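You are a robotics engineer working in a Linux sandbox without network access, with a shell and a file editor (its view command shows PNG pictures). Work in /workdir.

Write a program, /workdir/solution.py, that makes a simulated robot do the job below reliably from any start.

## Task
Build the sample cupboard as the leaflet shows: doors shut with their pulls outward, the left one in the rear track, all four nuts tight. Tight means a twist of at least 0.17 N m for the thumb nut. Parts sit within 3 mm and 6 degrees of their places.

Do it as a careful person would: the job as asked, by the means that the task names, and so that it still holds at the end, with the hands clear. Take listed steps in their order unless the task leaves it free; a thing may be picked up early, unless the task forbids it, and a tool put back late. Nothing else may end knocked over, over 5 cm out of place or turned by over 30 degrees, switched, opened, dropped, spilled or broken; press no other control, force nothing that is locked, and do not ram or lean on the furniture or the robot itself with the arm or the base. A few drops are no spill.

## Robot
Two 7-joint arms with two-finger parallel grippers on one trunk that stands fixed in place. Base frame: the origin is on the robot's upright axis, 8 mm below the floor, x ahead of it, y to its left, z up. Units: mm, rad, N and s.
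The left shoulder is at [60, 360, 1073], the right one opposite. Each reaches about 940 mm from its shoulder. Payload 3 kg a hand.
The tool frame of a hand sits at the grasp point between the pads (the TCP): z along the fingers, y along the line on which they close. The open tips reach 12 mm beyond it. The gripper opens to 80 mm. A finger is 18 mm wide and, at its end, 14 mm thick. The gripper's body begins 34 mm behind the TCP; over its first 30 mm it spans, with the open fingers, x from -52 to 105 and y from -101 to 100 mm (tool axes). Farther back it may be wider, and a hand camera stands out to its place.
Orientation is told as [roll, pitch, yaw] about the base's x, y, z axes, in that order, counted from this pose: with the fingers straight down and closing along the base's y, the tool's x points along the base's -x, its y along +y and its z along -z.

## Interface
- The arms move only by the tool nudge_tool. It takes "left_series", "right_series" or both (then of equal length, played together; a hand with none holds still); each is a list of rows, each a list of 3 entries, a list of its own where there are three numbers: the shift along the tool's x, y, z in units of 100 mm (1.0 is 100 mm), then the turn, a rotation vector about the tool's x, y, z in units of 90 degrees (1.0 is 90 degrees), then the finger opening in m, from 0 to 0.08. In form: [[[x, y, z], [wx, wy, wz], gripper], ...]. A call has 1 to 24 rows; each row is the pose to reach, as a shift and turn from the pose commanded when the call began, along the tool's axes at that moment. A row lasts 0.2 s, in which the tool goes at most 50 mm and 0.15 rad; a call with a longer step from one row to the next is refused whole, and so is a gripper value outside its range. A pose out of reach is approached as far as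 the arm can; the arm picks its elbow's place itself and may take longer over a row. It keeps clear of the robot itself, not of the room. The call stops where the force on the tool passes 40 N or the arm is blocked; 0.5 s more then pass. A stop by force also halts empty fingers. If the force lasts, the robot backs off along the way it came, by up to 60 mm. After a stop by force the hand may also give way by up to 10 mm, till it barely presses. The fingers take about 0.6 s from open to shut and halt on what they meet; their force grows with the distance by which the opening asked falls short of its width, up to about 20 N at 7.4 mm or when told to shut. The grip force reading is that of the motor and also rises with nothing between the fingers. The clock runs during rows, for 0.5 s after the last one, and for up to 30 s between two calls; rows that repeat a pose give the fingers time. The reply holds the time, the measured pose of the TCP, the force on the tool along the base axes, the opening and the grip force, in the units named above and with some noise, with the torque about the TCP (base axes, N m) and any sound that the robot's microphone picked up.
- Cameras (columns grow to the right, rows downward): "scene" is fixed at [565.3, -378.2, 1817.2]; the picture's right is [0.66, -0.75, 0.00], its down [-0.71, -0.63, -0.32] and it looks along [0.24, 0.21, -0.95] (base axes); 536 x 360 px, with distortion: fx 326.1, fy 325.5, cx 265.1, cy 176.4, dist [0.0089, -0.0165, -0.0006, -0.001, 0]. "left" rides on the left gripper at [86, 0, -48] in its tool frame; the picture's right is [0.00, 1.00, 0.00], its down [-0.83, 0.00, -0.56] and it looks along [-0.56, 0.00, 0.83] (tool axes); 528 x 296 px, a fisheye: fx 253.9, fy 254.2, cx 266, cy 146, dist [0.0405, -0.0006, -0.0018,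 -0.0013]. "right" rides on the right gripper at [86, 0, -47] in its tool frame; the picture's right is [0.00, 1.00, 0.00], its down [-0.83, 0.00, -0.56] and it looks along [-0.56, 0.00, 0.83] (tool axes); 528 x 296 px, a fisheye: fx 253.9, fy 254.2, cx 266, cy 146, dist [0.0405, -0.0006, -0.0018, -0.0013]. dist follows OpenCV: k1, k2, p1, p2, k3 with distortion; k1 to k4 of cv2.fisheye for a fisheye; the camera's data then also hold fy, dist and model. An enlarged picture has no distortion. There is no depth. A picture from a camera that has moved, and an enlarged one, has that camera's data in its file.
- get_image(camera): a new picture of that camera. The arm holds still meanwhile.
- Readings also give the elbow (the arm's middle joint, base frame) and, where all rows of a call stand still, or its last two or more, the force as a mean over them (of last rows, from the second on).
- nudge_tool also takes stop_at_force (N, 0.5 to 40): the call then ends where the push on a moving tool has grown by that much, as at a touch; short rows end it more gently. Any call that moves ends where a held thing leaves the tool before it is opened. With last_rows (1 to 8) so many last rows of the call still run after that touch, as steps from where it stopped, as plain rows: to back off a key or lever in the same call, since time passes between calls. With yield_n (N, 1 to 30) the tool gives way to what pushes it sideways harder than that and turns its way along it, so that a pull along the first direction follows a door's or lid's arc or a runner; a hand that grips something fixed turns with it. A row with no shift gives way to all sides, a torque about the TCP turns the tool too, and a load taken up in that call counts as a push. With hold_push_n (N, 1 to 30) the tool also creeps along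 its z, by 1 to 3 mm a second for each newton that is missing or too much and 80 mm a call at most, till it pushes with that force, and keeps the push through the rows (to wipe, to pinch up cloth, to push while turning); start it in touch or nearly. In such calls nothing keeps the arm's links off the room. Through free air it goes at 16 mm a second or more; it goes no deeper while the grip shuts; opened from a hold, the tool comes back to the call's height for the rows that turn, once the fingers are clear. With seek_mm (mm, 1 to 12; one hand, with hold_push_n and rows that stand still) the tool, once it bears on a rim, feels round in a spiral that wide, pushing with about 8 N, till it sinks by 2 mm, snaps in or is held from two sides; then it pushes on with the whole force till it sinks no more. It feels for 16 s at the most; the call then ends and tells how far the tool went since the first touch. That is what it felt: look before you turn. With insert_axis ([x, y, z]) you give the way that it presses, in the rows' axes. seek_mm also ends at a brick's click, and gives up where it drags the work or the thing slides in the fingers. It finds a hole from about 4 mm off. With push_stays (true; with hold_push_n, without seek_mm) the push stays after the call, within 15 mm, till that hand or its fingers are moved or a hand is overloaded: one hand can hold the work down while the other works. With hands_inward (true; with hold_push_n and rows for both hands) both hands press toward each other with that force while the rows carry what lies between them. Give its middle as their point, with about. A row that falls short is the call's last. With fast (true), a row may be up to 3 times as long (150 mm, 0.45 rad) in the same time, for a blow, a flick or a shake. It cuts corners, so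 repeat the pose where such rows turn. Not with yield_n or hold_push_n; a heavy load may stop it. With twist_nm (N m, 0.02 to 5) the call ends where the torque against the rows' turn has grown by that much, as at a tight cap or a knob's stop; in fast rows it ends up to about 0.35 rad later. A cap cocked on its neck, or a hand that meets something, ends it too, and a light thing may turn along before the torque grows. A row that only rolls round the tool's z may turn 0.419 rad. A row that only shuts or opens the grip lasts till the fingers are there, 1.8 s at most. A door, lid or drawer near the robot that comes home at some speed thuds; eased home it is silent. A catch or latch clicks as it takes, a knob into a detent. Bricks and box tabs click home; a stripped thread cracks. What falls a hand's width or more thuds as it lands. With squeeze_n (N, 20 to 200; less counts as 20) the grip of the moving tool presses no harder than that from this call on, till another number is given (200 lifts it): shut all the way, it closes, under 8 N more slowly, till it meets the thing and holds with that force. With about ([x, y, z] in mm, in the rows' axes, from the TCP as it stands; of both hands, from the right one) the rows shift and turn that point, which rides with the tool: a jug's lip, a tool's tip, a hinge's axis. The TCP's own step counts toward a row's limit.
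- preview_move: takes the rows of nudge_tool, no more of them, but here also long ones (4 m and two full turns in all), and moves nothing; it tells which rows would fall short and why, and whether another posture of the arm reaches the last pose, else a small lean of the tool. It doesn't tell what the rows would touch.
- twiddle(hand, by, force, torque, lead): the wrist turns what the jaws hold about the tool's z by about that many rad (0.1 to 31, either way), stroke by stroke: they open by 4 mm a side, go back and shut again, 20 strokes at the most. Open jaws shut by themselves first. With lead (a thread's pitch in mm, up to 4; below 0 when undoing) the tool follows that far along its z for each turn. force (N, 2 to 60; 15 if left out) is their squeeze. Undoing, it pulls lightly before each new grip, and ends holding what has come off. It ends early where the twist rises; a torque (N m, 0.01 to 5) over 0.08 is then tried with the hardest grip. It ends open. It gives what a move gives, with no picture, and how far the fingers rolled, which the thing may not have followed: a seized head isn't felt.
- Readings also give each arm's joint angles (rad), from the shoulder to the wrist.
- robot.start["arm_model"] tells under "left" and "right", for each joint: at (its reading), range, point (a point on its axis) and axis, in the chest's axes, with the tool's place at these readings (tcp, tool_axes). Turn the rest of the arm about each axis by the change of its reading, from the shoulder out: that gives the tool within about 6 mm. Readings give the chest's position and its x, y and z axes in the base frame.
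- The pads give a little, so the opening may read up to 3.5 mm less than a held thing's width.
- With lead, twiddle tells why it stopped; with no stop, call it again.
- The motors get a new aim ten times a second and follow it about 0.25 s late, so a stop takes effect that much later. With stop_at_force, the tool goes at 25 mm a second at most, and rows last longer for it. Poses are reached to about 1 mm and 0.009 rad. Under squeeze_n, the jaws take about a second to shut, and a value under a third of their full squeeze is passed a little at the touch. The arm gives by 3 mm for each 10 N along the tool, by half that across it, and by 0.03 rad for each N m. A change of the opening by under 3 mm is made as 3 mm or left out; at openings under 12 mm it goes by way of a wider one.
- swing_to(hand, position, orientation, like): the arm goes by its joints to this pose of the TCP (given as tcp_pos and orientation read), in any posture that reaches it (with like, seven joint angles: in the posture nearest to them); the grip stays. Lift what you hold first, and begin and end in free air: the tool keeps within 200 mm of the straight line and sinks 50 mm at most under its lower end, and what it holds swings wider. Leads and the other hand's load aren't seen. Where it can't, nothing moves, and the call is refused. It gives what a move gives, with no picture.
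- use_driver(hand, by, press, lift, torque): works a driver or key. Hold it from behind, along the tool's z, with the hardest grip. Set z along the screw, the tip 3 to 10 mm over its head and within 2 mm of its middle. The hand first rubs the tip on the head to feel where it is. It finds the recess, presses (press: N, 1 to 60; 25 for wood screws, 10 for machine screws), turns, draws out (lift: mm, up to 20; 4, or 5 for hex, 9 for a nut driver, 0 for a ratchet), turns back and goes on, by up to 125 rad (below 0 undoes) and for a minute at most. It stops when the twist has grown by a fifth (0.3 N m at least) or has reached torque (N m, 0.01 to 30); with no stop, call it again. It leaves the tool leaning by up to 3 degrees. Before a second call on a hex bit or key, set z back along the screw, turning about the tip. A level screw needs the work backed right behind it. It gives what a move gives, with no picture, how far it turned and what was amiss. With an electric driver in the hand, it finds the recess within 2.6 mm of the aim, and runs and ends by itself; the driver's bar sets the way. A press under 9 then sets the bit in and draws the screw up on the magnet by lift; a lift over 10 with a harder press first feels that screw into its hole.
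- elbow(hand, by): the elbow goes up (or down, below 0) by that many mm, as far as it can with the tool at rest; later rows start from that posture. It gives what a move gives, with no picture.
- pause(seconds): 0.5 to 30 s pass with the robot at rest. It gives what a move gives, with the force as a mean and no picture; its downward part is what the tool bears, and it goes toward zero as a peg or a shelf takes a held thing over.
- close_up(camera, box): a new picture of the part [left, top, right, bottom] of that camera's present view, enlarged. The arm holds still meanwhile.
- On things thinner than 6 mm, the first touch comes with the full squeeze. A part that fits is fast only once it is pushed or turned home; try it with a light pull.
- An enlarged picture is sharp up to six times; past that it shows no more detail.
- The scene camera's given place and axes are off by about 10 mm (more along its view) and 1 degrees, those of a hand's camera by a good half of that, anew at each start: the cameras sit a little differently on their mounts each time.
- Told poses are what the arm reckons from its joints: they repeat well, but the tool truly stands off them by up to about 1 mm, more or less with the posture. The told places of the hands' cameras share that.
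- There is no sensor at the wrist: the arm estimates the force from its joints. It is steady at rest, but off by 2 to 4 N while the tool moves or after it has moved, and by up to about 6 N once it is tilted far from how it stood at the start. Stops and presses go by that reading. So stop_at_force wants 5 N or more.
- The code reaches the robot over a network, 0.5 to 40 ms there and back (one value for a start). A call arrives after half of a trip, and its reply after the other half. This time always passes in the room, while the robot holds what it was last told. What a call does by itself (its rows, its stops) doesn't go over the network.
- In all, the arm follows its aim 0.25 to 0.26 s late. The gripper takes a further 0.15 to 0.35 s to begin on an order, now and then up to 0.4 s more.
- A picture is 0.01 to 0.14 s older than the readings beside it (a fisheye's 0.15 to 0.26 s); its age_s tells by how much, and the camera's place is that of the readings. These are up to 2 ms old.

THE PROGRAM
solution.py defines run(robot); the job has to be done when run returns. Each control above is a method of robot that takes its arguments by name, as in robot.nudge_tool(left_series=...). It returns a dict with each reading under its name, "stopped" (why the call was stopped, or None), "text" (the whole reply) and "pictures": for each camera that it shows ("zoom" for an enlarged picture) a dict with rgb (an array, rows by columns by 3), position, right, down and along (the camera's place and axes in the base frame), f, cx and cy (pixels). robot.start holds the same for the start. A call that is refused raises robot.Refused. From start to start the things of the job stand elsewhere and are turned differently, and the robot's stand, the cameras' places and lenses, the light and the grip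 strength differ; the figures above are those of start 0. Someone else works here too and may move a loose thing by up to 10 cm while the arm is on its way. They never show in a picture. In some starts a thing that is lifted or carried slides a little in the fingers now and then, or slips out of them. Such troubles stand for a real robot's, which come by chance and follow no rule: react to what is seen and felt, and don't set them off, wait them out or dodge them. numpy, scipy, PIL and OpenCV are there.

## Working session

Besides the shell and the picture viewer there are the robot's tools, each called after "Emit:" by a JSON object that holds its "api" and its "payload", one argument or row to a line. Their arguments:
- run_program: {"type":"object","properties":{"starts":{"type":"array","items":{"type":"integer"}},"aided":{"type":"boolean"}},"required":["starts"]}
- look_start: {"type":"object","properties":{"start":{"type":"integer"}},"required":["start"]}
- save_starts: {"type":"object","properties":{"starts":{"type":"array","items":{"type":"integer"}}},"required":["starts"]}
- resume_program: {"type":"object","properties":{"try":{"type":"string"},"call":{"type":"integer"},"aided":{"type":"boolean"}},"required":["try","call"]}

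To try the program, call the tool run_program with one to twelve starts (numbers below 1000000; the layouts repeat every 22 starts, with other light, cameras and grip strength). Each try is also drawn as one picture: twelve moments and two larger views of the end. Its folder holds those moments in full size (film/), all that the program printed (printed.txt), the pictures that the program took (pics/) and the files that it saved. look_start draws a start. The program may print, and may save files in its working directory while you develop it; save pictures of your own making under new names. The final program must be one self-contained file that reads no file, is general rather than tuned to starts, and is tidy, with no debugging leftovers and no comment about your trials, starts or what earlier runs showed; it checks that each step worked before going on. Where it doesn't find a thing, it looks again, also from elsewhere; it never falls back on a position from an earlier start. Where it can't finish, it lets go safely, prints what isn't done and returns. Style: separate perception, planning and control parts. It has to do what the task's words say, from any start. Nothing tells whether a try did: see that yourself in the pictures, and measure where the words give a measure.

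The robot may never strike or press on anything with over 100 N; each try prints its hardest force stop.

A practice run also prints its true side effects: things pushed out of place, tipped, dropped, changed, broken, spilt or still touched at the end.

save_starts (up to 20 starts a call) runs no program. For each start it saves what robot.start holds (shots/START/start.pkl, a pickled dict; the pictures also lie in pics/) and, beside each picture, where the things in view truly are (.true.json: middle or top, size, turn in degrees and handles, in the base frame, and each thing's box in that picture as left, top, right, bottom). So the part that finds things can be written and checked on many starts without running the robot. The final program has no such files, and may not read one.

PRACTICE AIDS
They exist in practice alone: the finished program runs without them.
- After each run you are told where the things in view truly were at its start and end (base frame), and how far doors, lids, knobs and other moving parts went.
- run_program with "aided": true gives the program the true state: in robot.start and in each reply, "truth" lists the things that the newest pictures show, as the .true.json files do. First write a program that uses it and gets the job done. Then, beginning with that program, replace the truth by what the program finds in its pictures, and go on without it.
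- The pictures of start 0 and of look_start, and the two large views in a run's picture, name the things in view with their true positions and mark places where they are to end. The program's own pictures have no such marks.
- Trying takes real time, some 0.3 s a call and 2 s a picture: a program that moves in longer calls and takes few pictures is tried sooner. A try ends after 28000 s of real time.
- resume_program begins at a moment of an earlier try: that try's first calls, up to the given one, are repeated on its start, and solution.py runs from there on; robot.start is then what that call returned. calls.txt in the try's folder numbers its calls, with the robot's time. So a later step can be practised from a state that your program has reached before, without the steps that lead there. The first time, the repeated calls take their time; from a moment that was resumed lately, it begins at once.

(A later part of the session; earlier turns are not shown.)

```bash
cd /workdir && cat src/20_vision.py src/30_search.py
```

```text
# ======================================================================
# Perception: fitting the shapes' edges to pictures
# ======================================================================

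DIRECTIONS = 8      # edges are sorted into so many directions
NARROWING = ((6, (2.5, 2.5, 1.8, 1.3, 1.0)), (4, (1.2, 0.9, 0.7, 0.6, 0.6)))    # pixels: reach, widths


def camera_pose(picture):
    axes = np.array([picture["right"], picture["down"], picture["along"]]).T
    return pose(picture["position"], Rotation.from_matrix(axes).as_rotvec())


def unhidden(points, seen, eye, bodies, margin=0.8):
    """Narrows seen down to the points that none of the bodies hides from eye."""
    for body in bodies:
        into, left = inverse(body.pose), np.flatnonzero(seen)
        seen[left] = ~body.shape.hides(apply(into, points[left]), apply(into, eye), margin)
    return seen


@dataclass(eq=False)
class Offset:
    """How a camera truly stands against the pose that is told for it."""
    pose: np.ndarray


class View:
    """A pinhole picture, with the pose of its camera and the arms that may show in it."""

    def __init__(self, picture, offset, arms=()):
        self.offset = offset
        self.arms = list(arms)
        self.told = camera_pose(picture)
        self.focal = picture["f"]
        self.centre = np.array([picture["cx"], picture["cy"]]) - 0.3
        self.image = cv2.GaussianBlur(np.asarray(picture["rgb"], np.float32), (0, 0), 0.6)
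        self.size = np.array(self.image.shape[1::-1])
        self.noise = max(0.35, float(np.median(np.linalg.norm(
            self.image[::3, 2:] - self.image[::3, :-2], axis=2))) / 2)

    @property
    def pose(self):
        return self.told @ self.offset.pose

    def project(self, points):
        """Pixels and depths of points in the base frame."""
        local = apply(inverse(self.pose), points)
        depth = local[..., 2]
        return local[..., :2] / np.maximum(depth, 1.0)[..., None] * self.focal + self.centre, depth

    def holds(self, pixels, depth):
        return (depth > 10) & ((pixels > 3) & (pixels < self.size - 4)).all(-1)

    def sees(self, points, bodies=()):
        """Which points are in the picture with no arm and none of the bodies before them."""
        return unhidden(points, self.holds(*self.project(points)), self.pose[:3, 3], [*self.arms, *bodies])

    def sample(self, pixels):
        """The colours at an array of pixels."""
        grid = np.asarray(pixels, np.float32).reshape(len(pixels), -1, 2)
        if not grid.size:
            return np.zeros(np.shape(pixels)[:-1] + (3,))
        colours = cv2.remap(self.image, grid, None, cv2.INTER_CUBIC, borderMode=cv2.BORDER_REPLICATE)
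        return colours.reshape(np.shape(pixels)[:-1] + (3,))

    def colours(self, points, bodies=()):
        """The colours of those points that are in sight."""
        return self.sample(self.project(points[self.sees(points, bodies)])[0])

    def on_plane(self, pixels, height):
        """Where the pixels' rays meet a level plane."""
        camera = self.pose
        rays = np.c_[(pixels - self.centre) / self.focal, np.ones(len(pixels))] @ camera[:3, :3].T
        return camera[:2, 3] + rays[:, :2] * (camera[2, 3] - height) / np.maximum(-rays[:, 2:], 0.01)

    @cached_property
    def edges(self):
        """The picture's edge pixels and the angles of their normals."""
        dx, dy = cv2.Sobel(self.image, cv2.CV_32F, 1, 0), cv2.Sobel(self.image, cv2.CV_32F, 0, 1)
        xx, yy, xy = (dx * dx).sum(2), (dy * dy).sum(2), (dx * dy).sum(2)
        angle = 0.5 * np.arctan2(cv2.blur(2 * xy, (3, 3)), cv2.blur(xx - yy, (3, 3)))
        size, limit = np.sqrt(xx + yy), 8 * (1.5 + 2.5 * self.noise)
        rows, columns = np.nonzero(cv2.Canny(np.int16(size * np.cos(angle)), np.int16(size * np.sin(angle)),
                                             limit, 1.8 * limit, L2gradient=True))
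        return np.c_[columns, rows], angle[rows, columns]

    @cached_property
    def edge_distances(self):
        return distance_maps(*self.edges, self.size)


def distance_maps(cells, angles, size):
    """For each direction, every cell's distance to the next edge whose normal points that way."""
    maps = np.ones((DIRECTIONS, size[1], size[0]), np.uint8)
    for k, layer in enumerate(maps):
        columns, rows = cells[np.abs(wrap(angles - k * np.pi / DIRECTIONS, np.pi)) < 0.36].T
        layer[rows, columns] = 0
    return np.array([cv2.distanceTransform(layer, cv2.DIST_L2, 3).clip(0, 60) for layer in maps], np.float16)


def direction_of(normals):
    return np.round(np.arctan2(normals[:, 1], normals[:, 0]) * DIRECTIONS / np.pi).astype(int) % DIRECTIONS


class Outline:
    """The edge points of a body that a view should show."""

    def __init__(self, body, view, others=(), spacing=4.0):
        self.view = view
        eye = apply(inverse(body.pose), view.pose[:3, 3])
        local, tangents, numbers = body.shape.edges_from(eye)
        points = apply(body.pose, local)
        pixels, depth = view.project(points)
        run = view.project(apply(body.pose, local + tangents))[0] - pixels
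        stride = np.linalg.norm(run, axis=1)
        keep = np.diff(np.floor(np.cumsum(stride.clip(0, spacing)) / spacing), prepend=-1) > 0
        keep &= view.holds(pixels, depth) & (stride * depth > 0.15 * view.focal)
        keep = np.flatnonzero(keep)
        keep = keep[~body.shape.hides(local[keep], eye, -0.1)]
        keep = keep[view.sees(points[keep], others)]
        keep = keep[~self._crowded(pixels[keep], unit(run[keep]), numbers[keep], spacing)]
        self.points, self.pixels, self.numbers = points[keep], pixels[keep], numbers[keep]
        self.tangents = unit(run[keep])
        self.normals = self.tangents[:, ::-1] * (1, -1)
        self.scale = view.focal / depth[keep]
        self.roughness = body.shape.roughness * self.scale
        self.count = np.bincount(self.numbers)[self.numbers]

    def __len__(self):
        return len(self.points)

    @staticmethod
    def _crowded(pixels, tangents, numbers, spacing):
        """Points whose edge runs too close beside another one to be told from it."""
        crowded = np.zeros(len(pixels), bool)
        if len(pixels):
            a, b = cKDTree(pixels).query_pairs(spacing, output_type="ndarray").T
            gap = np.abs(((pixels[a] - pixels[b]) * tangents[a, ::-1] * (1, -1)).sum(1))
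            clash = (numbers[a] != numbers[b]) & (np.abs((tangents[a] * tangents[b]).sum(1)) > 0.95)
            clash &= (gap > 0.7) & (gap < 2.0)
            crowded[np.where(numbers[a] > numbers[b], a, b)[clash]] = True
        return crowded

    def motion(self, frame):
        """Pixel shift of each point for a small step of the body along and about frame's axes."""
        camera = self.view.pose
        slope = (self.pixels - self.view.centre) / self.view.focal
        per_mm = (camera[:3, :2].T - slope[:, :, None] * camera[:3, 2]) * self.scale[:, None, None]
        per_mm = per_mm @ frame[:3, :3]
        return np.concatenate([per_mm, np.cross(apply(inverse(frame), self.points)[:, None], per_mm)], axis=2)

    def find_edges(self, reach):
        """Looks across each point for the nearest contrasts: sets offsets and strengths."""
        across = np.arange(-reach - 1, reach + 1.1, 0.5)
        line = self.pixels[:, None] + across[:, None] * self.normals[:, None]
        profile = sum(self.view.sample(line + k * self.tangents[:, None]) for k in (-1.3, 0, 1.3)) / 3
        slope = np.linalg.norm(profile[:, 2:] - profile[:, :-2], axis=2)
        before, here, after = slope[:, :-2], slope[:, 1:-1], slope[:, 2:]
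        peaks = np.where((here > before) & (here >= after), here, 0)
        place = across[2:-2] + 0.25 * (after - before) / np.maximum(2 * here - before - after, 1e-6)
        best = np.argsort(-peaks, axis=1)[:, :4]
        peaks = np.take_along_axis(peaks, best, 1)
        self.offsets = np.where(peaks > 0, np.take_along_axis(place, best, 1), 0)
        self.strengths = peaks ** 2 / (peaks ** 2 + (1.2 + 2.5 * self.view.noise) ** 2)
        self.strengths *= np.sqrt(np.minimum(1, 3 * peaks / (peaks[:, :1] + 1e-6)))
        self.variance = 0.3 ** 2 + self.count * (0.15 ** 2 + (0.8 * self.roughness) ** 2) / 2

    def matches(self, shift, width):
        """With the points moved by shift pixels: the offsets to aim at and how sure each is."""
        width = np.hypot(width, self.roughness)[:, None]
        fits = self.strengths * np.exp(-0.5 * ((self.offsets - shift[:, None]) / width) ** 2)
        sharp = fits ** 3
        return (sharp * self.offsets).sum(1) / (sharp.sum(1) + 1e-30), fits.max(1)


@dataclass
class Fit:
    """A measured pose, and the share of the expected edges that was found there."""
    pose: np.ndarray
    score: float = 0.0


def solve_matches(outlines, slopes, sigma, done, widths):
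    """The step of the unknowns that lays the outlines on their edges.

    slopes tell how the unknowns move each point across its edge; sigma is their
    spread before the measurement, and done the step that was taken already.
    """
    step = np.zeros(len(sigma))
    for width in widths:
        matrix, pull = np.diag(sigma ** -2.0), -done / sigma ** 2
        for outline, slope in zip(outlines, slopes):
            aim, sure = outline.matches(slope @ step, width)
            weighted = slope.T * (sure / (sure + 0.15) / outline.variance)
            matrix, pull = matrix + weighted @ slope, pull + weighted @ aim
        step = np.linalg.solve(matrix, pull)
    return step


def measured_outlines(body, views, others, reach):
    outlines = [Outline(body, view, others) for view in views]
    outlines = [outline for outline in outlines if len(outline)]
    for outline in outlines:
        outline.find_edges(reach)
    return outlines


def across(outline, frame):
    return np.einsum("nk,nkj->nj", outline.normals, outline.motion(frame))


def share_found(outlines, shifts):
    """The share of the outlines that lies on edges; a few short ones don't count in full."""
    found = sum((o.matches(shift, 0.9)[1] * o.count ** -0.5).sum() for o, shift in zip(outlines, shifts))
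    return float(found / max(10.0, sum((o.count ** -0.5).sum() for o in outlines)))


def refine(body, views, sigma, pivot, others, done):
    """Lays a body that the step done brings within a few pixels of its place exactly on the edges."""
    fixed = inverse(pivot) @ body.pose
    for reach, widths in NARROWING:
        frame = stepped(pivot, done)
        outlines = measured_outlines(Body(body.shape, frame @ fixed), views, others, reach)
        slopes = [across(outline, frame) for outline in outlines]
        step = solve_matches(outlines, slopes, sigma, done, widths)
        done = step_between(pivot, stepped(frame, step))
    return Fit(stepped(pivot, done) @ fixed, share_found(outlines, [slope @ step for slope in slopes]))


def likely_steps(body, views, sigma, pivot, others, count):
    """Steps within about 2.5 sigma that bring the body's outline near edges of its direction."""
    random = np.random.default_rng(0)
    outlines = [outline for outline in (Outline(body, view, others, 6.0) for view in views) if len(outline)]
    if not outlines:
        return []
    tables = []
    for outline in outlines:
        chance = outline.count ** -0.5
        chosen = random.choice(len(outline), min(len(outline), 240 // len(outlines)), False, chance / chance.sum())
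        tables.append((outline.view, outline.pixels[chosen], outline.motion(pivot)[chosen],
                       direction_of(outline.normals[chosen])))
    motion = np.concatenate([table[2] for table in tables]).reshape(-1, 6)
    metric = 2 * motion.T @ motion / len(motion)

    def rate(steps, width):
        total = 0
        for view, pixels, slope, directions in tables:
            moved = pixels[:, :, None] + slope @ steps.T + 0.5
            x, y = (moved[:, k].clip(0, view.size[k] - 1).astype(int) for k in (0, 1))
            total += (1 / (1 + (np.float32(view.edge_distances[directions[:, None], y, x]) / width) ** 2)).sum(0)
        return 2 * total / len(motion) - 0.004 * ((steps / sigma) ** 2).sum(1)

    def distinct(steps, rates, apart, number):
        kept = []
        while len(kept) < number and rates.max() > -np.inf:
            kept.append(steps[rates.argmax()])
            change = steps - kept[-1]
            rates = np.where(((change @ metric) * change).sum(1) < apart ** 2, -np.inf, rates)
        return np.array(kept)

    width = max(2.0, np.sqrt(np.diag(metric) @ sigma ** 2) / 5)
    steps = np.vstack([np.zeros(6), random.normal(size=(3000, 6)) * sigma * random.uniform(0.2, 1.4, (3000, 1))])
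    for number in (24, 16, 10, 6):
        steps = distinct(steps, rate(steps, width), 1.5 * width, number)
        root = np.linalg.cholesky(np.linalg.inv(np.diag(sigma ** -2.0) * 4 + metric * 2 / width ** 2))
        steps = np.vstack([steps, np.repeat(steps, 70, 0) + random.normal(size=(70 * len(steps), 6)) @ root.T])
        width = max(1.3, width / 1.8)
    return distinct(steps, rate(steps, width), 4.0, count)


def locate(body, views, sigma, others=(), pivot=None):
    """Measures the pose of a body that is known to about sigma, along and about pivot's axes."""
    pivot = body.pose if pivot is None else pivot
    sigma, others = np.array(sigma, float), without(others, body)
    fits = [refine(body, views, sigma, pivot, others, step)
            for step in likely_steps(body, views, sigma, pivot, others, 3)]
    return max(fits, key=lambda fit: fit.score, default=Fit(body.pose))


def adjust(sightings, freedom, others=()):
    """Moves bodies and camera offsets together till all outlines lie on their edges.

    sightings are (body, views); freedom gives the sigma of each body or offset that may move.
    """
    sigma = np.concatenate(list(freedom.values()), dtype=float)
    done = np.zeros(len(sigma))
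    for reach, widths in NARROWING:
        outlines, slopes = [], []
        for body, views in sightings:
            for outline in measured_outlines(body, views, without(others, body), reach):
                effects = {body: across(outline, body.pose), outline.view.offset: -across(outline, outline.view.pose)}
                outlines.append(outline)
                slopes.append(np.hstack([effects.get(thing, 0 * effects[body]) for thing in freedom]))
        step = solve_matches(outlines, slopes, sigma, done, widths)
        done = done + step
        for thing, part in zip(freedom, step.reshape(-1, 6)):
            thing.pose = stepped(thing.pose, part)
    return share_found(outlines, [slope @ step for slope in slopes])


def reconcile(sightings, freedom, others=()):
    """As adjust, for cameras that may be many pixels off: each view is first searched alone."""
    sigma = np.concatenate(list(freedom.values()), dtype=float)
    equations = []
    for body, views in sightings:
        for view in views:
            fit = locate(body, [view], (7, 7, 7, 0.012, 0.012, 0.02), others)
            outline = Outline(body, view, without(others, body))
            if fit.score > 0.4 and len(outline):
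                effects = {body: outline.motion(body.pose), view.offset: -outline.motion(view.pose)}
                slope = np.dstack([effects.get(thing, 0 * effects[body]) for thing in freedom])
                aim = view.project(apply(fit.pose @ inverse(body.pose), outline.points))[0] - outline.pixels
                equations.append((slope.reshape(-1, len(sigma)), aim.ravel()))
    step = np.zeros(len(sigma))
    for _ in range(8):
        matrix, pull = np.diag(sigma ** -2.0), np.zeros(len(sigma))
        for slope, aim in equations:
            weight = 6 / (len(aim) + ((slope @ step - aim) ** 2).sum())
            matrix, pull = matrix + weight * slope.T @ slope, pull + weight * slope.T @ aim
        step = np.linalg.solve(matrix, pull)
    for thing, part in zip(freedom, step.reshape(-1, 6)):
        thing.pose = stepped(thing.pose, part)
    return adjust(sightings, freedom, others)


# ======================================================================
# Perception: finding things on the table
# ======================================================================

CELL = 3.0
CHART_CORNER = np.array([240.0, -900.0])
CHART_SIZE = np.array([330, 600])
ON_TABLE = (4, 4, 0.2, 0.001, 0.001, 0.03)      # sigma of a thing that a chart has shown
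SEEN = 0.5                                      # the least score of a thing that is there


class Chart:
    """The edges of several views, laid on level planes above the table."""

    def __init__(self, views, table):
        self.views, self.table = views, table
        self.layer = cache(self._layer)

    def edges(self, height):
        """The edge points and their normals, were they all at this height."""
        points, normals = [], []
        for view in self.views:
            pixels, angles = view.edges
            here = view.on_plane(pixels, self.table + height)
            ahead = view.on_plane(pixels + np.c_[-np.sin(angles), np.cos(angles)], self.table + height)
            inside = ((here > CHART_CORNER) & (here < CHART_CORNER + CELL * (CHART_SIZE - 1))).all(1)
            points.append(here[inside])
            normals.append(unit((ahead - here)[inside, ::-1] * (1, -1)))
        return np.concatenate(points), np.concatenate(normals)

    def _layer(self, height):
        """For each direction and cell, how much nearer an edge is than usual thereabouts."""
        points, normals = self.edges(height)
        cells = np.round((points - CHART_CORNER) / CELL).astype(int)
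        distances = np.float32(distance_maps(cells, np.arctan2(normals[:, 1], normals[:, 0]), CHART_SIZE))
        return np.int16([near - 0.7 * cv2.blur(near, (15, 15)) for near in 100 / (1 + (distances / 1.3) ** 2)])

    def search(self, group, count, period=2 * np.pi):
        """The likeliest places of a group of bodies, by the level edges that show from above."""
        points, normals = level_edges(group)
        pad = int(np.linalg.norm(points[:, :2], axis=1).max() / CELL) + 2
        layers = {z: np.pad(self.layer(z), ((0, 0), (pad, pad), (pad, pad))) for z in set(points[:, 2])}
        width, length = CHART_SIZE
        best, yaws = np.zeros((length, width), np.int16), np.zeros((length, width))
        for yaw in np.linspace(0, period, int(period * pad / 2.5) + 1, endpoint=False):
            shifts = np.round(apply(at(yaw=yaw), points)[:, :2] / CELL).astype(int) + pad
            total = np.zeros_like(best)
            for (x, y), k, z in zip(shifts, direction_of(apply(at(yaw=yaw), normals)), points[:, 2]):
                total += layers[z][k, y:y + length, x:x + width]
            yaws[total > best] = yaw
            best = np.maximum(best, total)
        places = []
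        for _ in range(count):
            y, x = np.unravel_index(best.argmax(), best.shape)
            places.append(at(*(CHART_CORNER + CELL * np.array([x, y])), self.table, yaws[y, x]))
            cv2.circle(best, (int(x), int(y)), 5, 0, -1)
        return places

    def lines(self, angle, inside):
        """Offsets along a direction, and how long a stretch of edge crosses it at each."""
        points, normals = inside
        ahead, aside = np.array([np.cos(angle), np.sin(angle)]), np.array([-np.sin(angle), np.cos(angle)])
        points = points[np.abs(normals @ aside) < 0.15]
        offsets = np.arange(-1300.0, 1300.0, CELL)
        filled = np.histogram2d(points @ ahead, points @ aside, (offsets, offsets[::3]))[0] > 0
        return offsets[1:-1], 3 * CELL * (filled[1:] | filled[:-1]).sum(1)

    def table_corner(self, corners):
        """The table's front left corner, x pointing to its back; corners are those of things on it."""
        points, normals = self.edges(0)

        def fronts(angle):
            offsets, lengths = self.lines(angle, (points, normals))
            room = apply(at(yaw=-angle), corners)[:, 0].min() - offsets
            return offsets, lengths * ((room > 0) & (room < 200))

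        angle = max(np.arange(-0.5, 0.5, 0.004), key=lambda angle: fronts(angle)[1].max())
        offsets, lengths = fronts(angle)
        nearest, leftmost = apply(at(yaw=-angle), corners)[:, 0].min(), apply(at(yaw=-angle), corners)[:, 1].max()
        front = max(offsets[lengths > max(400, 0.7 * lengths.max())], default=nearest)
        behind = points @ (np.cos(angle), np.sin(angle)) > front
        offsets, lengths = self.lines(angle + np.pi / 2, (points[behind], normals[behind]))
        lengths = lengths * ((offsets > leftmost + 50) & (offsets < leftmost + 300))
        left = min(offsets[lengths > max(180, 0.7 * lengths.max())], default=leftmost + 100)
        return at(yaw=angle) @ at(front, left, self.table)


def level_edges(group):
    """About a hundred points on the group's level edges that show from above, with their normals."""
    points = np.concatenate([apply(body.pose, body.shape.edges[0]) for body in group])
    tangents = np.concatenate([body.shape.edges[1] @ body.pose[:3, :3].T for body in group])
    keep = (np.abs(tangents[:, 2]) < 0.05) & (points[:, 2] > 0.5)
    for body in group:
        into = inverse(body.pose)
        keep &= ~body.shape.hides(apply(into, points + UP), apply(into, 1e6 * UP), 0.1)
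    points, tangents = points[keep], tangents[keep]
    points[:, 2] = 2 * np.round(points[:, 2] / 2)
    chosen = np.random.default_rng(0).permutation(len(points))[:140]
    return points[chosen], np.cross(tangents[chosen], UP)


def best_views(body, views, count=2):
    """The views that show most of a body."""
    probes = apply(body.pose, (body.shape.corners + body.shape.middle) / 2)
    worth = {view: view.sees(probes).mean() ** 2 * view.focal / np.linalg.norm(view.pose[:3, 3] - body.middle)
             for view in views}
    return [view for view in sorted(views, key=worth.get, reverse=True)[:count] if worth[view] > 0]


def confirm(shape, frames, views, sigma=ON_TABLE, others=()):
    """Measures a shape near each of some poses; the best fit comes first."""
    bodies = [Body(shape, frame) for frame in frames]
    fits = [locate(body, best_views(body, views), sigma, others) for body in bodies]
    return sorted(fits, key=lambda fit: -fit.score)


def facing_evidence(body, views, others=()):
    """Above zero where the body's front is as supposed, below zero where it is turned round."""
    evidence = 0.0
    for sign, frame in ((1, body.pose), (-1, body.pose @ HALF_TURN)):
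        for view in views:
            outline = Outline(Body(TELLTALES[body.shape], frame), view, without(others, body))
            if len(outline):
                outline.find_edges(4)
                into = inverse(frame)
                open_ = ~body.shape.hides(apply(into, outline.points), apply(into, view.pose[:3, 3]), -0.1)
                found = outline.matches(np.zeros(len(outline)), 0.9)[1]
                evidence += sign * ((found - 0.35) * outline.count ** -0.5)[open_].sum()
    return evidence


def find_base(views, table):
    """The base, in views of a camera that isn't calibrated yet, over a table of about that height."""
    places = [place for level in (table - 20, table, table + 20)
              for place in Chart(views, level).search([Body(BASE, at())], 2)]
    fit = confirm(BASE, places + [place @ HALF_TURN for place in places], views, (6, 6, 8, 0.012, 0.012, 0.03))[0]
    return Body(BASE, upright(fit.pose)) if fit.score > SEEN else None


def find_group(chart, group, others=()):
    """The bodies of a group that comes together, or None where one of them isn't seen."""
    best, found = SEEN - 0.1, None
    for place in chart.search(group, 3):
        bodies = [Body(body.shape, place @ body.pose) for body in group]
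        fits = [confirm(body.shape, [body.pose], chart.views, ON_TABLE, without([*bodies, *others], body))[0]
                for body in bodies]
        shift = at(*np.median([(fit.pose - body.pose)[:3, 3] for fit, body in zip(fits, bodies)], axis=0))
        for fit, body in zip(fits, bodies):
            body.pose = fit.pose if distance(fit.pose, shift @ body.pose)[0] < 8 else shift @ body.pose
        scores = [fit.score for fit in fits]
        if (np.mean(scores) + min(scores)) / 2 > best:
            best, found = (np.mean(scores) + min(scores)) / 2, bodies
    return found


def find_leaflet(views, shelf, corner, others):
    """The leaflet, which leans behind the shelf."""
    behind = placed(corner @ at(yaw=-np.pi / 2), shelf.pose[:3, 3]) @ at(y=100)
    fits = [locate(Body(LEAFLET, foot @ LEANING_LEAFLET.pose), views, (45, 30, 1, 0.003, 0.001, 0.07), others, foot)
            for foot in (behind @ at(x=x) for x in (-120, 0, 120))]
    fit = max(fits, key=lambda fit: fit.score)
    return Body(LEAFLET, fit.pose) if fit.score > SEEN else None


def find_nuts(chart, count, others):
    """Up to so many nuts on the table, apart from the other bodies."""
    nuts = []
    for fit in confirm(NUT, chart.search([Body(NUT, at())], 16, 0), chart.views, (3, 3, 0.1, 1e-3, 1e-3, 1e-3), others):
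        nut = Body(NUT, fit.pose)
        if len(nuts) < count and fit.score > SEEN and clearance([nut], [*nuts, *others]) > -2:
            nuts.append(nut)
    return nuts


def take_stock(scene, tiles, far_views):
    """Adds to the scene what it lacks and the views show; tells whether the kit is complete then."""
    chart = Chart(tiles, scene.table)
    for group in KIT:
        if not any(thing.shape is group[0].shape for thing in scene.things):
            for body in find_group(chart, group, scene.things) or ():
                (scene.fixtures if body.shape in (RACK, STAND) else scene.loose).append(body)
                if body.shape is TOP:
                    scene.fixtures.append(Body(BEARER, raised(body.pose, -BEARER.height)))
    corner = chart.table_corner(np.concatenate([thing.corners for thing in scene.things]))
    if scene.spare(SHELF) and not any(thing.shape is LEAFLET for thing in scene.fixtures):
        scene.fixtures += filter(None, [find_leaflet(far_views, scene.spare(SHELF)[0], corner, scene.things)])
    scene.loose += find_nuts(chart, len(NUT_SEATS) - len(scene.spare(NUT)), scene.things)
    corner = chart.table_corner(np.concatenate([thing.corners for thing in scene.things]))
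    scene.room = [Body(TABLE, corner), Body(WALL, corner)]
    return len(scene.loose) == sum(map(len, STEPS))


def find_again(scene, body, views):
    """Looks in the views for a body that has been moved, with its group; tells whether it was found."""
    chart, group = Chart(views, scene.table), scene.group_of(body)
    others = without(scene.things, *group)
    if body.shape is NUT:
        found = find_nuts(chart, 1, others)
    else:
        foot = inverse(at(*group[0].pose[:2, 3], scene.table, yaw_of(group[0].pose)))
        found = find_group(chart, [Body(member.shape, foot @ member.pose) for member in group], others)
    for member, there in zip(group, found or ()):
        dbg("  found", member.shape.name, ps(member.pose), ps(there.pose))  #DBG
        member.pose = there.pose
    return bool(found)


def measure_held(scene, part, tool, posts, views, offsets):
    """Measures a held part, the cupboard and some of its posts in the same views."""
    base = scene.base
    fit = locate(base, views, (1.5, 1.5, 0.7, 0.001, 0.001, 0.008), scene.things)
    dbg("  base", round(fit.score, 2), step_between(base.pose, fit.pose) * K6)  #DBG
    if fit.score < SEEN - 0.1:
        raise Trouble("the cupboard isn't where it was")
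    scene.note(base, upright(fit.pose))
    fit = locate(part, views, (2, 1.2, 2.5, 0.015, 0.04, 0.015), scene.things, tool)
    if fit.score < SEEN - 0.1:
        raise Trouble(f"the {part.shape.name} isn't seen in the hand")
    part.pose, before = fit.pose, base.pose
    freedom = {base: (1, 1, 1, 0.001, 0.001, 0.005), part: (1.5, 1.5, 1.5, 0.01, 0.01, 0.02),
               **{post: (0.5, 0.5, 0.3, 0.003, 0.003, 0.05) for post in posts},
               **{offset: (0.4, 0.4, 0.4, 0.0015, 0.0015, 0.0015) for offset in offsets}}
    score = adjust([(body, views) for body in (base, part, *posts)], freedom, scene.things)
    for body in without(scene.fitted.values(), *posts):
        body.pose = base.pose @ inverse(before) @ body.pose
    dbg("  adjusted", round(fit.score, 2), round(score, 2), step_between(before, base.pose) * K6)  #DBG
    return score
```

```bash
cd /workdir && cat src/40_plan.py
```

```text
# ======================================================================
# Planning: reach and free ways
# ======================================================================

FULL_STRETCH = 715.0    # shoulder to wrist, a little short of the straight arm
TRAVEL_GAP = 10.0       # kept to the things on the way
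WALL_GAP = 170.0        # planned between the elbow's middle and the wall
ELBOW_PLAY = 120.0      # how far the elbow may stray from its planned place on the way
ARM_GAP = 25.0          # kept between the arms
DETOURS = ((450, 200, -20), (400, 50, 40), (480, 320, -60), (330, 150, 80))     # ahead of, inside and above the shoulder


def along(point, z, y):
    """A pose at a point, with these axes."""
    frame = pose(point)
    frame[:3, :3] = np.array([np.cross(y, z), y, z]).T
    return frame


def hand_bodies(tool, gap):
    return [Body(shape, tool) for shape in (fingers(round(gap)), PALM, CAMERA)]


class Posture:
    """How an arm stands to hold its tool at a pose: elbow up, but leaning away from a near wall."""

    def __init__(self, arm, tool):
        self.arm, self.tool = arm, tool
        upper, lower = np.hypot(UPPER_ARM_LENGTH, ELBOW_OFFSET), np.hypot(FOREARM_LENGTH, ELBOW_OFFSET)
        axis = tool[:3, 2]
        flange = tool[:3, 3] - WRIST_TO_TCP * axis
        self.forearm = unit(flange - arm.shoulder)
        for _ in range(3):
            self.outward = unit(self.forearm - (self.forearm @ axis) * axis)
            self.wrist = flange - WRIST_OFFSET * self.outward
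            self.stretch = np.linalg.norm(self.wrist - arm.shoulder)
            ahead = (self.wrist - arm.shoulder) / self.stretch
            above = unit(UP - ahead[2] * ahead)
            to_elbow = min(upper, (upper ** 2 - lower ** 2 + self.stretch ** 2) / (2 * self.stretch))
            rise = np.sqrt(max(0.0, upper ** 2 - to_elbow ** 2))
            aside = np.cross(above, ahead)
            lack = WALL_GAP - arm.wall_gap(arm.shoulder + to_elbow * ahead + rise * above)
            swivel = np.clip(lack / max(1.0, rise * aside @ arm.wall[:3, 1]), 0, 0.7)
            above = np.cos(swivel) * above - np.sin(swivel) * aside
            dip = np.arctan2(rise, self.stretch - to_elbow) + np.arctan(ELBOW_OFFSET / FOREARM_LENGTH)
            self.forearm = np.cos(dip) * ahead - np.sin(dip) * above
        climb = np.arctan2(rise, to_elbow) + np.arctan(ELBOW_OFFSET / UPPER_ARM_LENGTH)
        self.upper_arm = np.cos(climb) * ahead + np.sin(climb) * above
        self.elbow = arm.shoulder + to_elbow * ahead + rise * above
        self.bend = np.arctan2(self.forearm @ self.outward, self.forearm @ axis)
        self.roll = wrap(np.arctan2(self.outward @ tool[:3, 1], -self.outward @ tool[:3, 0]) - np.mean(arm.roll_range))
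        self.spare_roll = np.ptp(arm.roll_range) / 2 - abs(self.roll)
        # Below zero, the posture comes too near the wall or the end of a joint.
        self.spare = min((self.stretch - 250) / 100, (FULL_STRETCH - self.stretch) / 30,
                         self.bend - 0.25, self.spare_roll - 0.2, (arm.wall_gap(self.elbow) - WALL_GAP + 20) / 100)
        self.effort = (max(0.0, self.stretch - 670) / 40) ** 2 + max(0.0, 0.7 - self.spare_roll) + max(0.0, 0.6 - self.bend)

    def bodies(self, gap):
        """The hand first, the upper arm last."""
        forearm = along(self.wrist, self.forearm, self.arm.sign * np.cross(self.tool[:3, 2], self.outward))
        upper_arm = along(self.arm.shoulder, self.upper_arm, unit(np.cross(self.upper_arm, UP)))
        return hand_bodies(self.tool, gap) + [Body(WRIST, forearm @ pose(turn=(np.pi / 2, 0, 0))),
                                              Body(FOREARM, forearm), Body(UPPER_ARM, upper_arm)]


def plan_swivel(arm, rows):
    """The joint angles with which to begin the rows, and for how many of them the elbow then keeps near its plan."""
    planned = [Posture(arm, row).elbow for row in rows]

    def course(start):
        joints, stray = start, 0.0
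        for count, (row, wanted) in enumerate(zip(rows, planned)):
            joints, elbow = arm.chain.reach(joints, row)
            stray = np.linalg.norm(elbow - wanted)
            if stray > ELBOW_PLAY or arm.wall_gap(elbow) < ELBOW_SIZE or not arm.chain.allows(joints):
                return 1000 * (len(rows) - count) + stray, count
        return stray + max(0.0, WALL_GAP - arm.wall_gap(elbow)) + 45 * (start is not arm.joints), len(rows)

    options = [(*course(arm.joints), arm.joints)]
    least = min(ELBOW_SIZE, arm.wall_gap(arm.chain.forward(arm.joints)[1]))
    for sign in SIGNS if options[0][0] > 55 else ():
        for joints, elbow in arm.chain.swivels(arm.joints, sign):
            if arm.wall_gap(elbow) < least:
                break
            if arm.chain.allows(joints):
                options.append((*course(joints), joints))
    _, count, joints = min(options, key=lambda option: option[0])
    return joints, count


class Space:
    """Where an arm can go with its fingers so far open and a load, given in the tool's frame."""

    def __init__(self, arm, obstacles, gap, load=None, other_arm=(), arm_gap=ARM_GAP):
        self.arm, self.gap, self.load, self.arm_gap = arm, gap, load, arm_gap
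        self.obstacles = Solids(obstacles)
        self.other_arm = Solids(other_arm) if other_arm else None
        self.spare = 0.0

    def _bodies(self, posture):
        loads = [Body(self.load.shape, raised(posture.tool, -sag) @ self.load.pose) for sag in (0, SAG) if self.load]
        return loads + posture.bodies(self.gap)

    def admitting(self, tool):
        """Widens the limits, if need be, so that the arm may leave this pose."""
        posture = Posture(self.arm, tool)
        self.spare = min(0.0, posture.spare - 0.05)
        if self.other_arm:
            self.arm_gap = min(self.arm_gap, Solids(self._bodies(posture)).clearance(self.other_arm, 99) - 8)
        return self

    def strain(self, tool, margin=TRAVEL_GAP):
        """The posture's effort; infinite where it is out of reach or comes nearer to a thing than margin."""
        posture = Posture(self.arm, tool)
        if posture.spare < self.spare:
            return np.inf
        bodies = self._bodies(posture)
        if Solids(bodies[:-1]).clearance(self.obstacles, margin) < margin:
            return np.inf
        if self.other_arm and Solids(bodies).clearance(self.other_arm, self.arm_gap) < self.arm_gap:
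            return np.inf
        return posture.effort

    def clear_above(self, tool, least=0.0):
        """The lowest pose, straight above tool by least or more, from which the arm can travel."""
        for height in least + np.arange(0.0, 200.0, 12.0):
            if self.strain(raised(tool, height), TRAVEL_GAP + 1) < np.inf:
                return raised(tool, height)
        return None

    def _leg(self, start, end):
        """Close poses on the straight way, turning the way round that the wrist allows; None if blocked."""
        if max(distance(start, end)) < 1e-6:
            return []
        if self.strain(end) == np.inf:
            return None
        leg = between(start, end, 22, 0.07)
        rolls = [Posture(self.arm, frame).roll for frame in [start, *leg[::6], end]]
        extra = 2 * np.pi * np.round((np.unwrap(rolls)[-1] - rolls[-1]) / (2 * np.pi))
        if extra:
            leg = [spun(stepped(start, step_between(start, end) * share), extra * share)
                   for share in np.linspace(0, 1, 81)[1:]]
        free = all(self.strain(frame) < np.inf for first in (3, 1, 2, 0) for frame in leg[first::4])
        return leg if free else None

    def _stops(self, start, end):
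        """Stops for ways up, across and down, the shortest ways first."""
        def over(frame, height, pull):
            inward = unit((self.arm.shoulder - frame[:3, 3])[:2]) * pull
            near = Posture(self.arm, frame).stretch < 600
            return at(*(0 * inward if near else inward), height - frame[2, 3]) @ frame

        low, high = sorted((start[2, 3], end[2, 3]))
        arcs = [(high + rise, pull) for rise, pull in sorted(itertools.product((0, 45, 90, 140, 200), (0, 30, 70)), key=sum)]
        for height, pull in arcs:
            up, down = over(start, height, pull), over(end, height, pull)
            for turning_place in ([], [placed(up, down[:3, 3])], [placed(down, up[:3, 3])]):
                yield [up, *turning_place, down]
        for rise, pull in itertools.product((0, 70, 140, 210), (0, 50)):
            up, down = (over(frame, max(frame[2, 3], low + rise), pull) for frame in (start, end))
            for spot in DETOURS:
                hub = self.arm.before_shoulder(*spot)[:3, 3]
                yield [up, placed(up, hub), placed(down, hub), down]

    def route(self, start, end):
        """A free way as a list of close poses; None if there is none."""
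        known = {}
        for stops in self._stops(start, end) if self.strain(end) < np.inf else ():
            frames = []
            for here, there in zip([start, *stops], [*stops, end]):
                key = here.tobytes() + there.tobytes()
                if key not in known:
                    known[key] = self._leg(here, there)
                if known[key] is None:
                    break
                frames += known[key]
            else:
                return frames
        return None


# ======================================================================
# Planning: grasps
# ======================================================================

TILTS = (0.0, 0.15, -0.15, 0.3, -0.3, 0.45, -0.45, 0.6, -0.6)
LEANS = tuple(sorted(np.linspace(-0.44, 0.44, 23), key=abs))
LOOKOUT = 55.0          # how far over a grasp the hand takes its last look


@dataclass
class Handling:
    """How a kind of part is taken.

    spots are where the pads' middle may go, best first, and yaws how the hand may be
    turned there. tilts are about the line on which the fingers close and stay in the
    grasp. leans are across it: they only add reach, and the part takes them on as it
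    comes free after lift mm.
    """
    thickness: float
    opening: float
    spots: list
    lift: float
    yaws: tuple = (0.0, np.pi)
    tilts: tuple = TILTS
    leans: tuple = (0.0,)


def panel_handling(shape, offsets):
    return Handling(8, 34, [(x, 0, shape.height - 8) for x in offsets], 34, leans=LEANS)


def even_turns(count):
    return tuple(2 * np.pi * k / count for k in range(count))


HANDLING = {
    BASE: Handling(14, 36, [(0, 0, FLOOR + 10)], 0, (np.pi / 2, -np.pi / 2), (0.0,)),
    POST: Handling(26, 46, [(0, 0, POST_HEIGHT - 7.5)], 60, even_turns(4)),
    BACK: panel_handling(BACK, (0, 30, -30)),
    SIDE: panel_handling(SIDE, (0, 15, -15)),
    DIVIDER: panel_handling(DIVIDER, (10, -10, 20, -20, 28, -28)),
    DOOR: panel_handling(DOOR, (0, 20, -20)),
    SHELF: Handling(5, 24, [(x, 36.5 * s, 22) for x in (0, 20, -20, 45, -45, 70, -70) for s in SIGNS], 40,
                    tilts=TILTS[:3], leans=LEANS),
    TOP: Handling(14, 44, [(0, 0, 39.3)], 30),
    NUT: Handling(24, 42, [(0, 0, 11.5), (0, 0, 13.5)], 30, even_turns(16)),
}


@dataclass
class Transfer:
    """How an arm takes a part to a goal; grasp and pick are the tool's poses on it, as held and as taken."""
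    arm: object
    grasp: np.ndarray
    cost: float
    part: Body = None
    pick: np.ndarray = None
    goal: np.ndarray = None


@cache
def grasps_of(shape, square):
    """(grasp, cost) for each way to hold a shape with the palm clear of it; square ones have no tilt."""
    handling, found = HANDLING[shape], []
    for (rank, spot), yaw, tilt in itertools.product(enumerate(handling.spots), handling.yaws, handling.tilts):
        grasp = at(*spot, yaw=yaw) @ pose(turn=(0, tilt, 0)) @ FINGERS_DOWN @ at(z=-PAD_MIDDLE)
        if not (square and tilt) and clearance(hand_bodies(grasp, 0)[1:], [Body(shape, at())]) > 4:
            found.append((grasp, 0.1 * rank + 0.5 * abs(tilt) + 3 * tilt ** 2))
    return found


def cheapest_first(transfers):
    return sorted(transfers, key=lambda transfer: transfer.cost)


class Site:
    """How the arms can take up and set down a kind of part among some obstacles."""

    def __init__(self, arms, shape, obstacles):
        self.shape, self.handling, self.obstacles = shape, HANDLING[shape], obstacles
        self.spaces = {arm: Space(arm, obstacles, self.handling.opening) for arm in arms}
        self.known = {}

    def all_transfers(self, square=False):
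        return cheapest_first(Transfer(arm, *grasp) for grasp in grasps_of(self.shape, square) for arm in self.spaces)

    def effort(self, arm, tool, height, margin):
        """What it takes to come down on a pose from that height; infinite where it can't be done."""
        key = (arm, np.int32(np.round(100 * tool)).tobytes(), height)
            strain = 0.0
            for level in (0, height, 15, 35):
                strain = strain if strain == np.inf else max(strain, self.spaces[arm].strain(raised(tool, level), margin))
            if strain < np.inf:
                posture, crossing = Posture(arm, tool), max(0.0, -arm.sign * tool[1, 3]) / 250
                room = Solids(posture.bodies(0)[1:5]).clearance(self.spaces[arm].obstacles, TRAVEL_GAP)
                strain += 0.02 * abs(posture.roll) + crossing ** 2 + 0.04 * (TRAVEL_GAP - room)
            self.known[key] = strain

    def taking(self, transfers, part):
        """Those of the transfers that can begin at this part, each with the least lean that reaches it."""
        for transfer in transfers:
            pads = transfer.grasp @ at(z=PAD_MIDDLE)
            picks = (pads @ pose(turn=(lean, 0, 0)) @ at(z=-PAD_MIDDLE) for lean in self.handling.leans)
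            pick = next((pick for pick in picks if Posture(transfer.arm, part.pose @ pick).spare > 0.1), None)
            effort = np.inf if pick is None else self.effort(transfer.arm, part.pose @ pick, LOOKOUT, 2.0)
            if effort < np.inf:
                yield replace(transfer, part=part, pick=pick,
                              cost=transfer.cost + effort + 5 * distance(pick, transfer.grasp)[1])

    def putting(self, transfers, place, hover):
        """Those of the transfers that can end at this place, however the part's symmetry lets it be turned."""
        goals = [place @ at(yaw=yaw) for yaw in even_turns(self.shape.symmetry or 8)]
        for transfer in transfers:
            for goal in goals:
                put = goal @ transfer.grasp
                effort = self.effort(transfer.arm, put, hover, 1.0)
                if effort < np.inf and Posture(transfer.arm, raised(put, hover)).spare > 0.1:
                    yield replace(transfer, goal=goal, cost=transfer.cost + effort)

    def first_with_route(self, transfers, hover):
        """The cheapest of the transfers for which the laden arm has a free way, or None."""
        for transfer in cheapest_first(transfers)[:12]:
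            laden = Space(transfer.arm, without(self.obstacles, transfer.part), self.handling.thickness,
                          Body(self.shape, inverse(transfer.grasp)))
            ends = [laden.clear_above(transfer.part.pose @ transfer.pick, self.handling.lift),
                    laden.clear_above(transfer.goal @ transfer.grasp, hover)]
            if all(end is not None for end in ends) and laden.route(*ends) is not None:
                return transfer
        return None


def seatings(site, seat, base):
    """The transfers that can end in a seat on a base at that pose, with no part chosen yet."""
    place = raised(base @ seat.pose, seat.drop)
    found = cheapest_first(site.putting(site.all_transfers(seat.shape is NUT), place, seat.hover - seat.drop))
    return list({(transfer.arm, id(transfer.grasp)): transfer for transfer in found[::-1]}.values())[::-1]


def plan_fittings(arms, seats, parts, base, obstacles):
    """For each seat on a base at that pose, the easiest transfer of one of the parts, or None."""
    site = Site(arms, seats[0].shape, obstacles)
    sources = {part: Site(arms, part.shape, without(obstacles, part)) for part in parts}
    plans = {}
    for seat in seats:
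        ends = seatings(site, seat, base)
        plans[seat] = site.first_with_route([transfer for part in parts for transfer in sources[part].taking(ends, part)],
                                            seat.hover - seat.drop)
    return plans


def plan_dragging(arms, scene, workplace):
    """The easiest way to draw the bare base to the workplace, or None."""
    site = Site(arms, BASE, without(scene.obstacles, scene.base))
    return next(iter(cheapest_first(site.putting(site.taking(site.all_transfers(), scene.base), workplace, 0))), None)


# ======================================================================
# Planning: where to look from
# ======================================================================

STANDS = ((150, 190), (210, 190), (270, 210), (330, 240), (410, 270))    # a camera's distance and height


@dataclass(eq=False)
class Station:
    """A tool pose for looking at something from a bearing."""
    tool: np.ndarray
    bearing: float
    worth: float

    def worth_beside(self, others):
        """What it adds to the best match among other stations."""
        return self.worth * max(other.worth * (0.02 + abs(np.sin(self.bearing - other.bearing))) for other in others)


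def plan_stations(space, probes, blockers, stands):
    """For each bearing, the best tool pose from which the camera sees some of each set of points."""
    camera, points = space.arm.camera, np.concatenate(probes)
    splits = np.cumsum([len(probe) for probe in probes])[:-1]
    middle = np.mean([(probe.min(0) + probe.max(0)) / 2 for probe in probes], axis=0)
    stations = []
    for bearing in even_turns(24):
        options = []
        for (reach, height), swivel, pitch in itertools.product(stands, (0, 0.45, -0.45), (0.3, 0)):
            tool = (at(*middle, yaw=bearing) @ at(-reach, 0, height, swivel) @ pose(turn=(0, -pitch, 0))
                    @ FINGERS_DOWN @ at(*-camera.mount[:3, 3]))
            if len(options) < 5 and space.strain(tool, 2 * TRAVEL_GAP) < 1:
                shares = [seen.mean() for seen in np.split(camera.would_see(tool, points, blockers), splits)]
                options.append(Station(tool, bearing, np.prod(shares) ** (1 / len(shares)) / np.hypot(reach, height)))
        stations += sorted((option for option in options if option.worth > 0), key=lambda option: option.worth)[-1:]
    return stations


def probes_on(*bodies):
    """Some points on the bodies' edges."""
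    points = np.concatenate([apply(body.pose, body.shape.edges_from(np.array([1e3, 0, 1e3]))[0]) for body in bodies])
    return points[np.random.default_rng(0).permutation(len(points))[:80]]


# ======================================================================
# Planning: room to work in
# ======================================================================

EASY_REACH = 740.0
EDGE_GAP = 8.0          # kept to the table's front edge
NUT_ROOM = 35.0         # what a tilted hand needs between a nut and the cupboard
RACK_PLAY = 40.0        # how far the rack may be drawn nearer to reach its last panel


def obstacles_at(seat, base, scene):
    """What will stand on the table, with the base at that pose, when it is the seat's turn."""
    done = [other for step in itertools.takewhile(lambda step: seat not in step, STEPS) for other in step]
    return ([Body(BASE, base), *scene.fixtures, *scene.room] + [Body(other.shape, base @ other.pose) for other in done]
            + [part for part in scene.loose if all(part.shape is not other.shape for other in done)])


def overreach(arms, points):
    reach = np.array([np.linalg.norm((points - arm.shoulder)[:, :2], axis=1) for arm in arms])
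    return ((reach - EASY_REACH).clip(0) / 60) ** 2


def swept(body, frame):
    return [Body(body.shape, between_frame) for between_frame in between(body.pose, frame, 25, 0.1)]


def is_in_the_way(nut, base, workplace):
    return clearance([nut], [Body(BASE, workplace)]) < NUT_ROOM or clearance([nut], swept(base, workplace)) < 6


def can_wait(arms, part, seats, workplace, scene):
    """Whether the part can go to one of the seats from where it lies when its turn comes."""
    return any(plan_fittings(arms, seats, [part], workplace, obstacles_at(seats[0], workplace, scene)).values())


def plan_workplace(arms, scene, movable):
    """Where to draw the bare base so that both arms reach it and the shelf; the movable nuts may make way."""
    base = scene.base
    others = without(scene.obstacles, base, *movable, *scene.room[:1])
    gaps = [min(NUT_ROOM, clearance([base], [other]) - 0.5) for other in others]

    shelf, = scene.spare(SHELF)
    room = 120 + 50 * np.sqrt(overreach(arms, shelf.middle[None] - (50, 0, 0)).min())

    def cost(frame):
        there = [Body(BASE, frame)]
        length, angle = distance(base.pose, frame)
        return (overreach(arms, apply(frame, np.c_[ROD_PLACES, np.zeros(4)])).sum()
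                + ((room - clearance(there, [shelf], room)) / 25) ** 2
                + 0.3 * sum(clearance(there, [nut]) < NUT_ROOM for nut in movable) + 0.002 * length + angle)

    frames = []
    for aside, yaw in itertools.product(range(-100, 101, 20), (0, -0.07, 0.07, -0.15, 0.15)):
        frame = spun(at(*aside * scene.corner[:3, 1]) @ base.pose, yaw)
        spare = scene.edge_gap(Body(BASE, frame)) - EDGE_GAP
        frames += [at(*-ahead * scene.corner[:3, 0]) @ frame for ahead in np.linspace(min(0, spare), spare, 8)]
    for frame in sorted(frames, key=cost):
        if (all(clearance([Body(BASE, frame)], [other]) >= gap for other, gap in zip(others, gaps))
                and clearance(swept(base, frame), others) >= min(6.0, *gaps)):
            return frame
    return base.pose


def free_spots(scene, part, workplace):
    """Where a part may be left clear of all things, and of the base on its way to the workplace: (pose, crampedness)."""
    if TOP_SEAT in scene.fitted:
        for spot in (scene.fitted[TOP_SEAT].pose @ at(100 * s, 0, 11) for s in SIGNS):
            if clearance([Body(part.shape, spot)], scene.loose) > 20:
                yield spot, 0.0
    others = without(scene.obstacles, part, *scene.cupboard, scene.room[0])
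    racks = [Body(RACK, rack.pose @ at(y=-RACK_PLAY)) for rack in others if rack.shape is RACK]
    neighbours = [(Solids([Body(BASE, workplace)]), 55, 130), (Solids(others + swept(scene.base, workplace)), 12, 35),
                  (Solids(racks), -RACK_PLAY / 4, 30)]      # with the least gap and the one wished for
    aside = apply(inverse(scene.corner), np.concatenate([thing.corners for thing in scene.things]))[:, 1]
    for ahead, y, yaw in itertools.product(range(24, 420, 12), np.arange(aside.min() - 30, aside.max() + 30, 20),
                                           [0] if part.shape is NUT else (0, 0.25, -0.25, np.pi / 2)):
        there = Body(part.shape, at(*apply(scene.corner, (ahead, y, 0)), yaw=yaw_of(workplace) + yaw))
        solids, wants = Solids([there]), [max(0.0, 25 - scene.edge_gap(there)) / (25 + EDGE_GAP)]
        for neighbour, least, wish in neighbours:
            if max(wants) < 1:
                wants.append((wish - solids.clearance(neighbour, wish)) / (wish - least))
        if max(wants) < 1:
            yield there.pose, np.square(wants).sum()


def plan_parking(arms, part, seats, workplace, scene):
    """A transfer to a free spot from where the part can go to one of the seats in its turn, or None."""
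    now = Site(arms, part.shape, without(scene.obstacles, part))
    later = Site(arms, part.shape, without(obstacles_at(seats[0], workplace, scene), part))
    starts = cheapest_first(now.taking(now.all_transfers(), part))
    ends = cheapest_first(end for seat in seats for end in seatings(later, seat, workplace))
    spots = []
    for spot, cramped in free_spots(scene, part, workplace) if starts and ends else ():
        beyond = overreach({start.arm for start in starts}, spot[None, :3, 3]).min()
        if beyond < 4:
            spots.append((cramped + beyond + distance(part.pose, spot)[0] / 1000, spot))
    for dearest, (_, spot) in itertools.product((1.0, np.inf), sorted(spots, key=lambda spot: spot[0])):
        if any(end.cost < dearest for end in later.taking(ends, Body(part.shape, spot))):
            transfers = itertools.islice(now.putting(starts, spot, LOOKOUT), 60)
            transfer = now.first_with_route([t for t in transfers if t.cost < starts[0].cost + dearest], LOOKOUT)
            if transfer:
                return transfer
    return None
```

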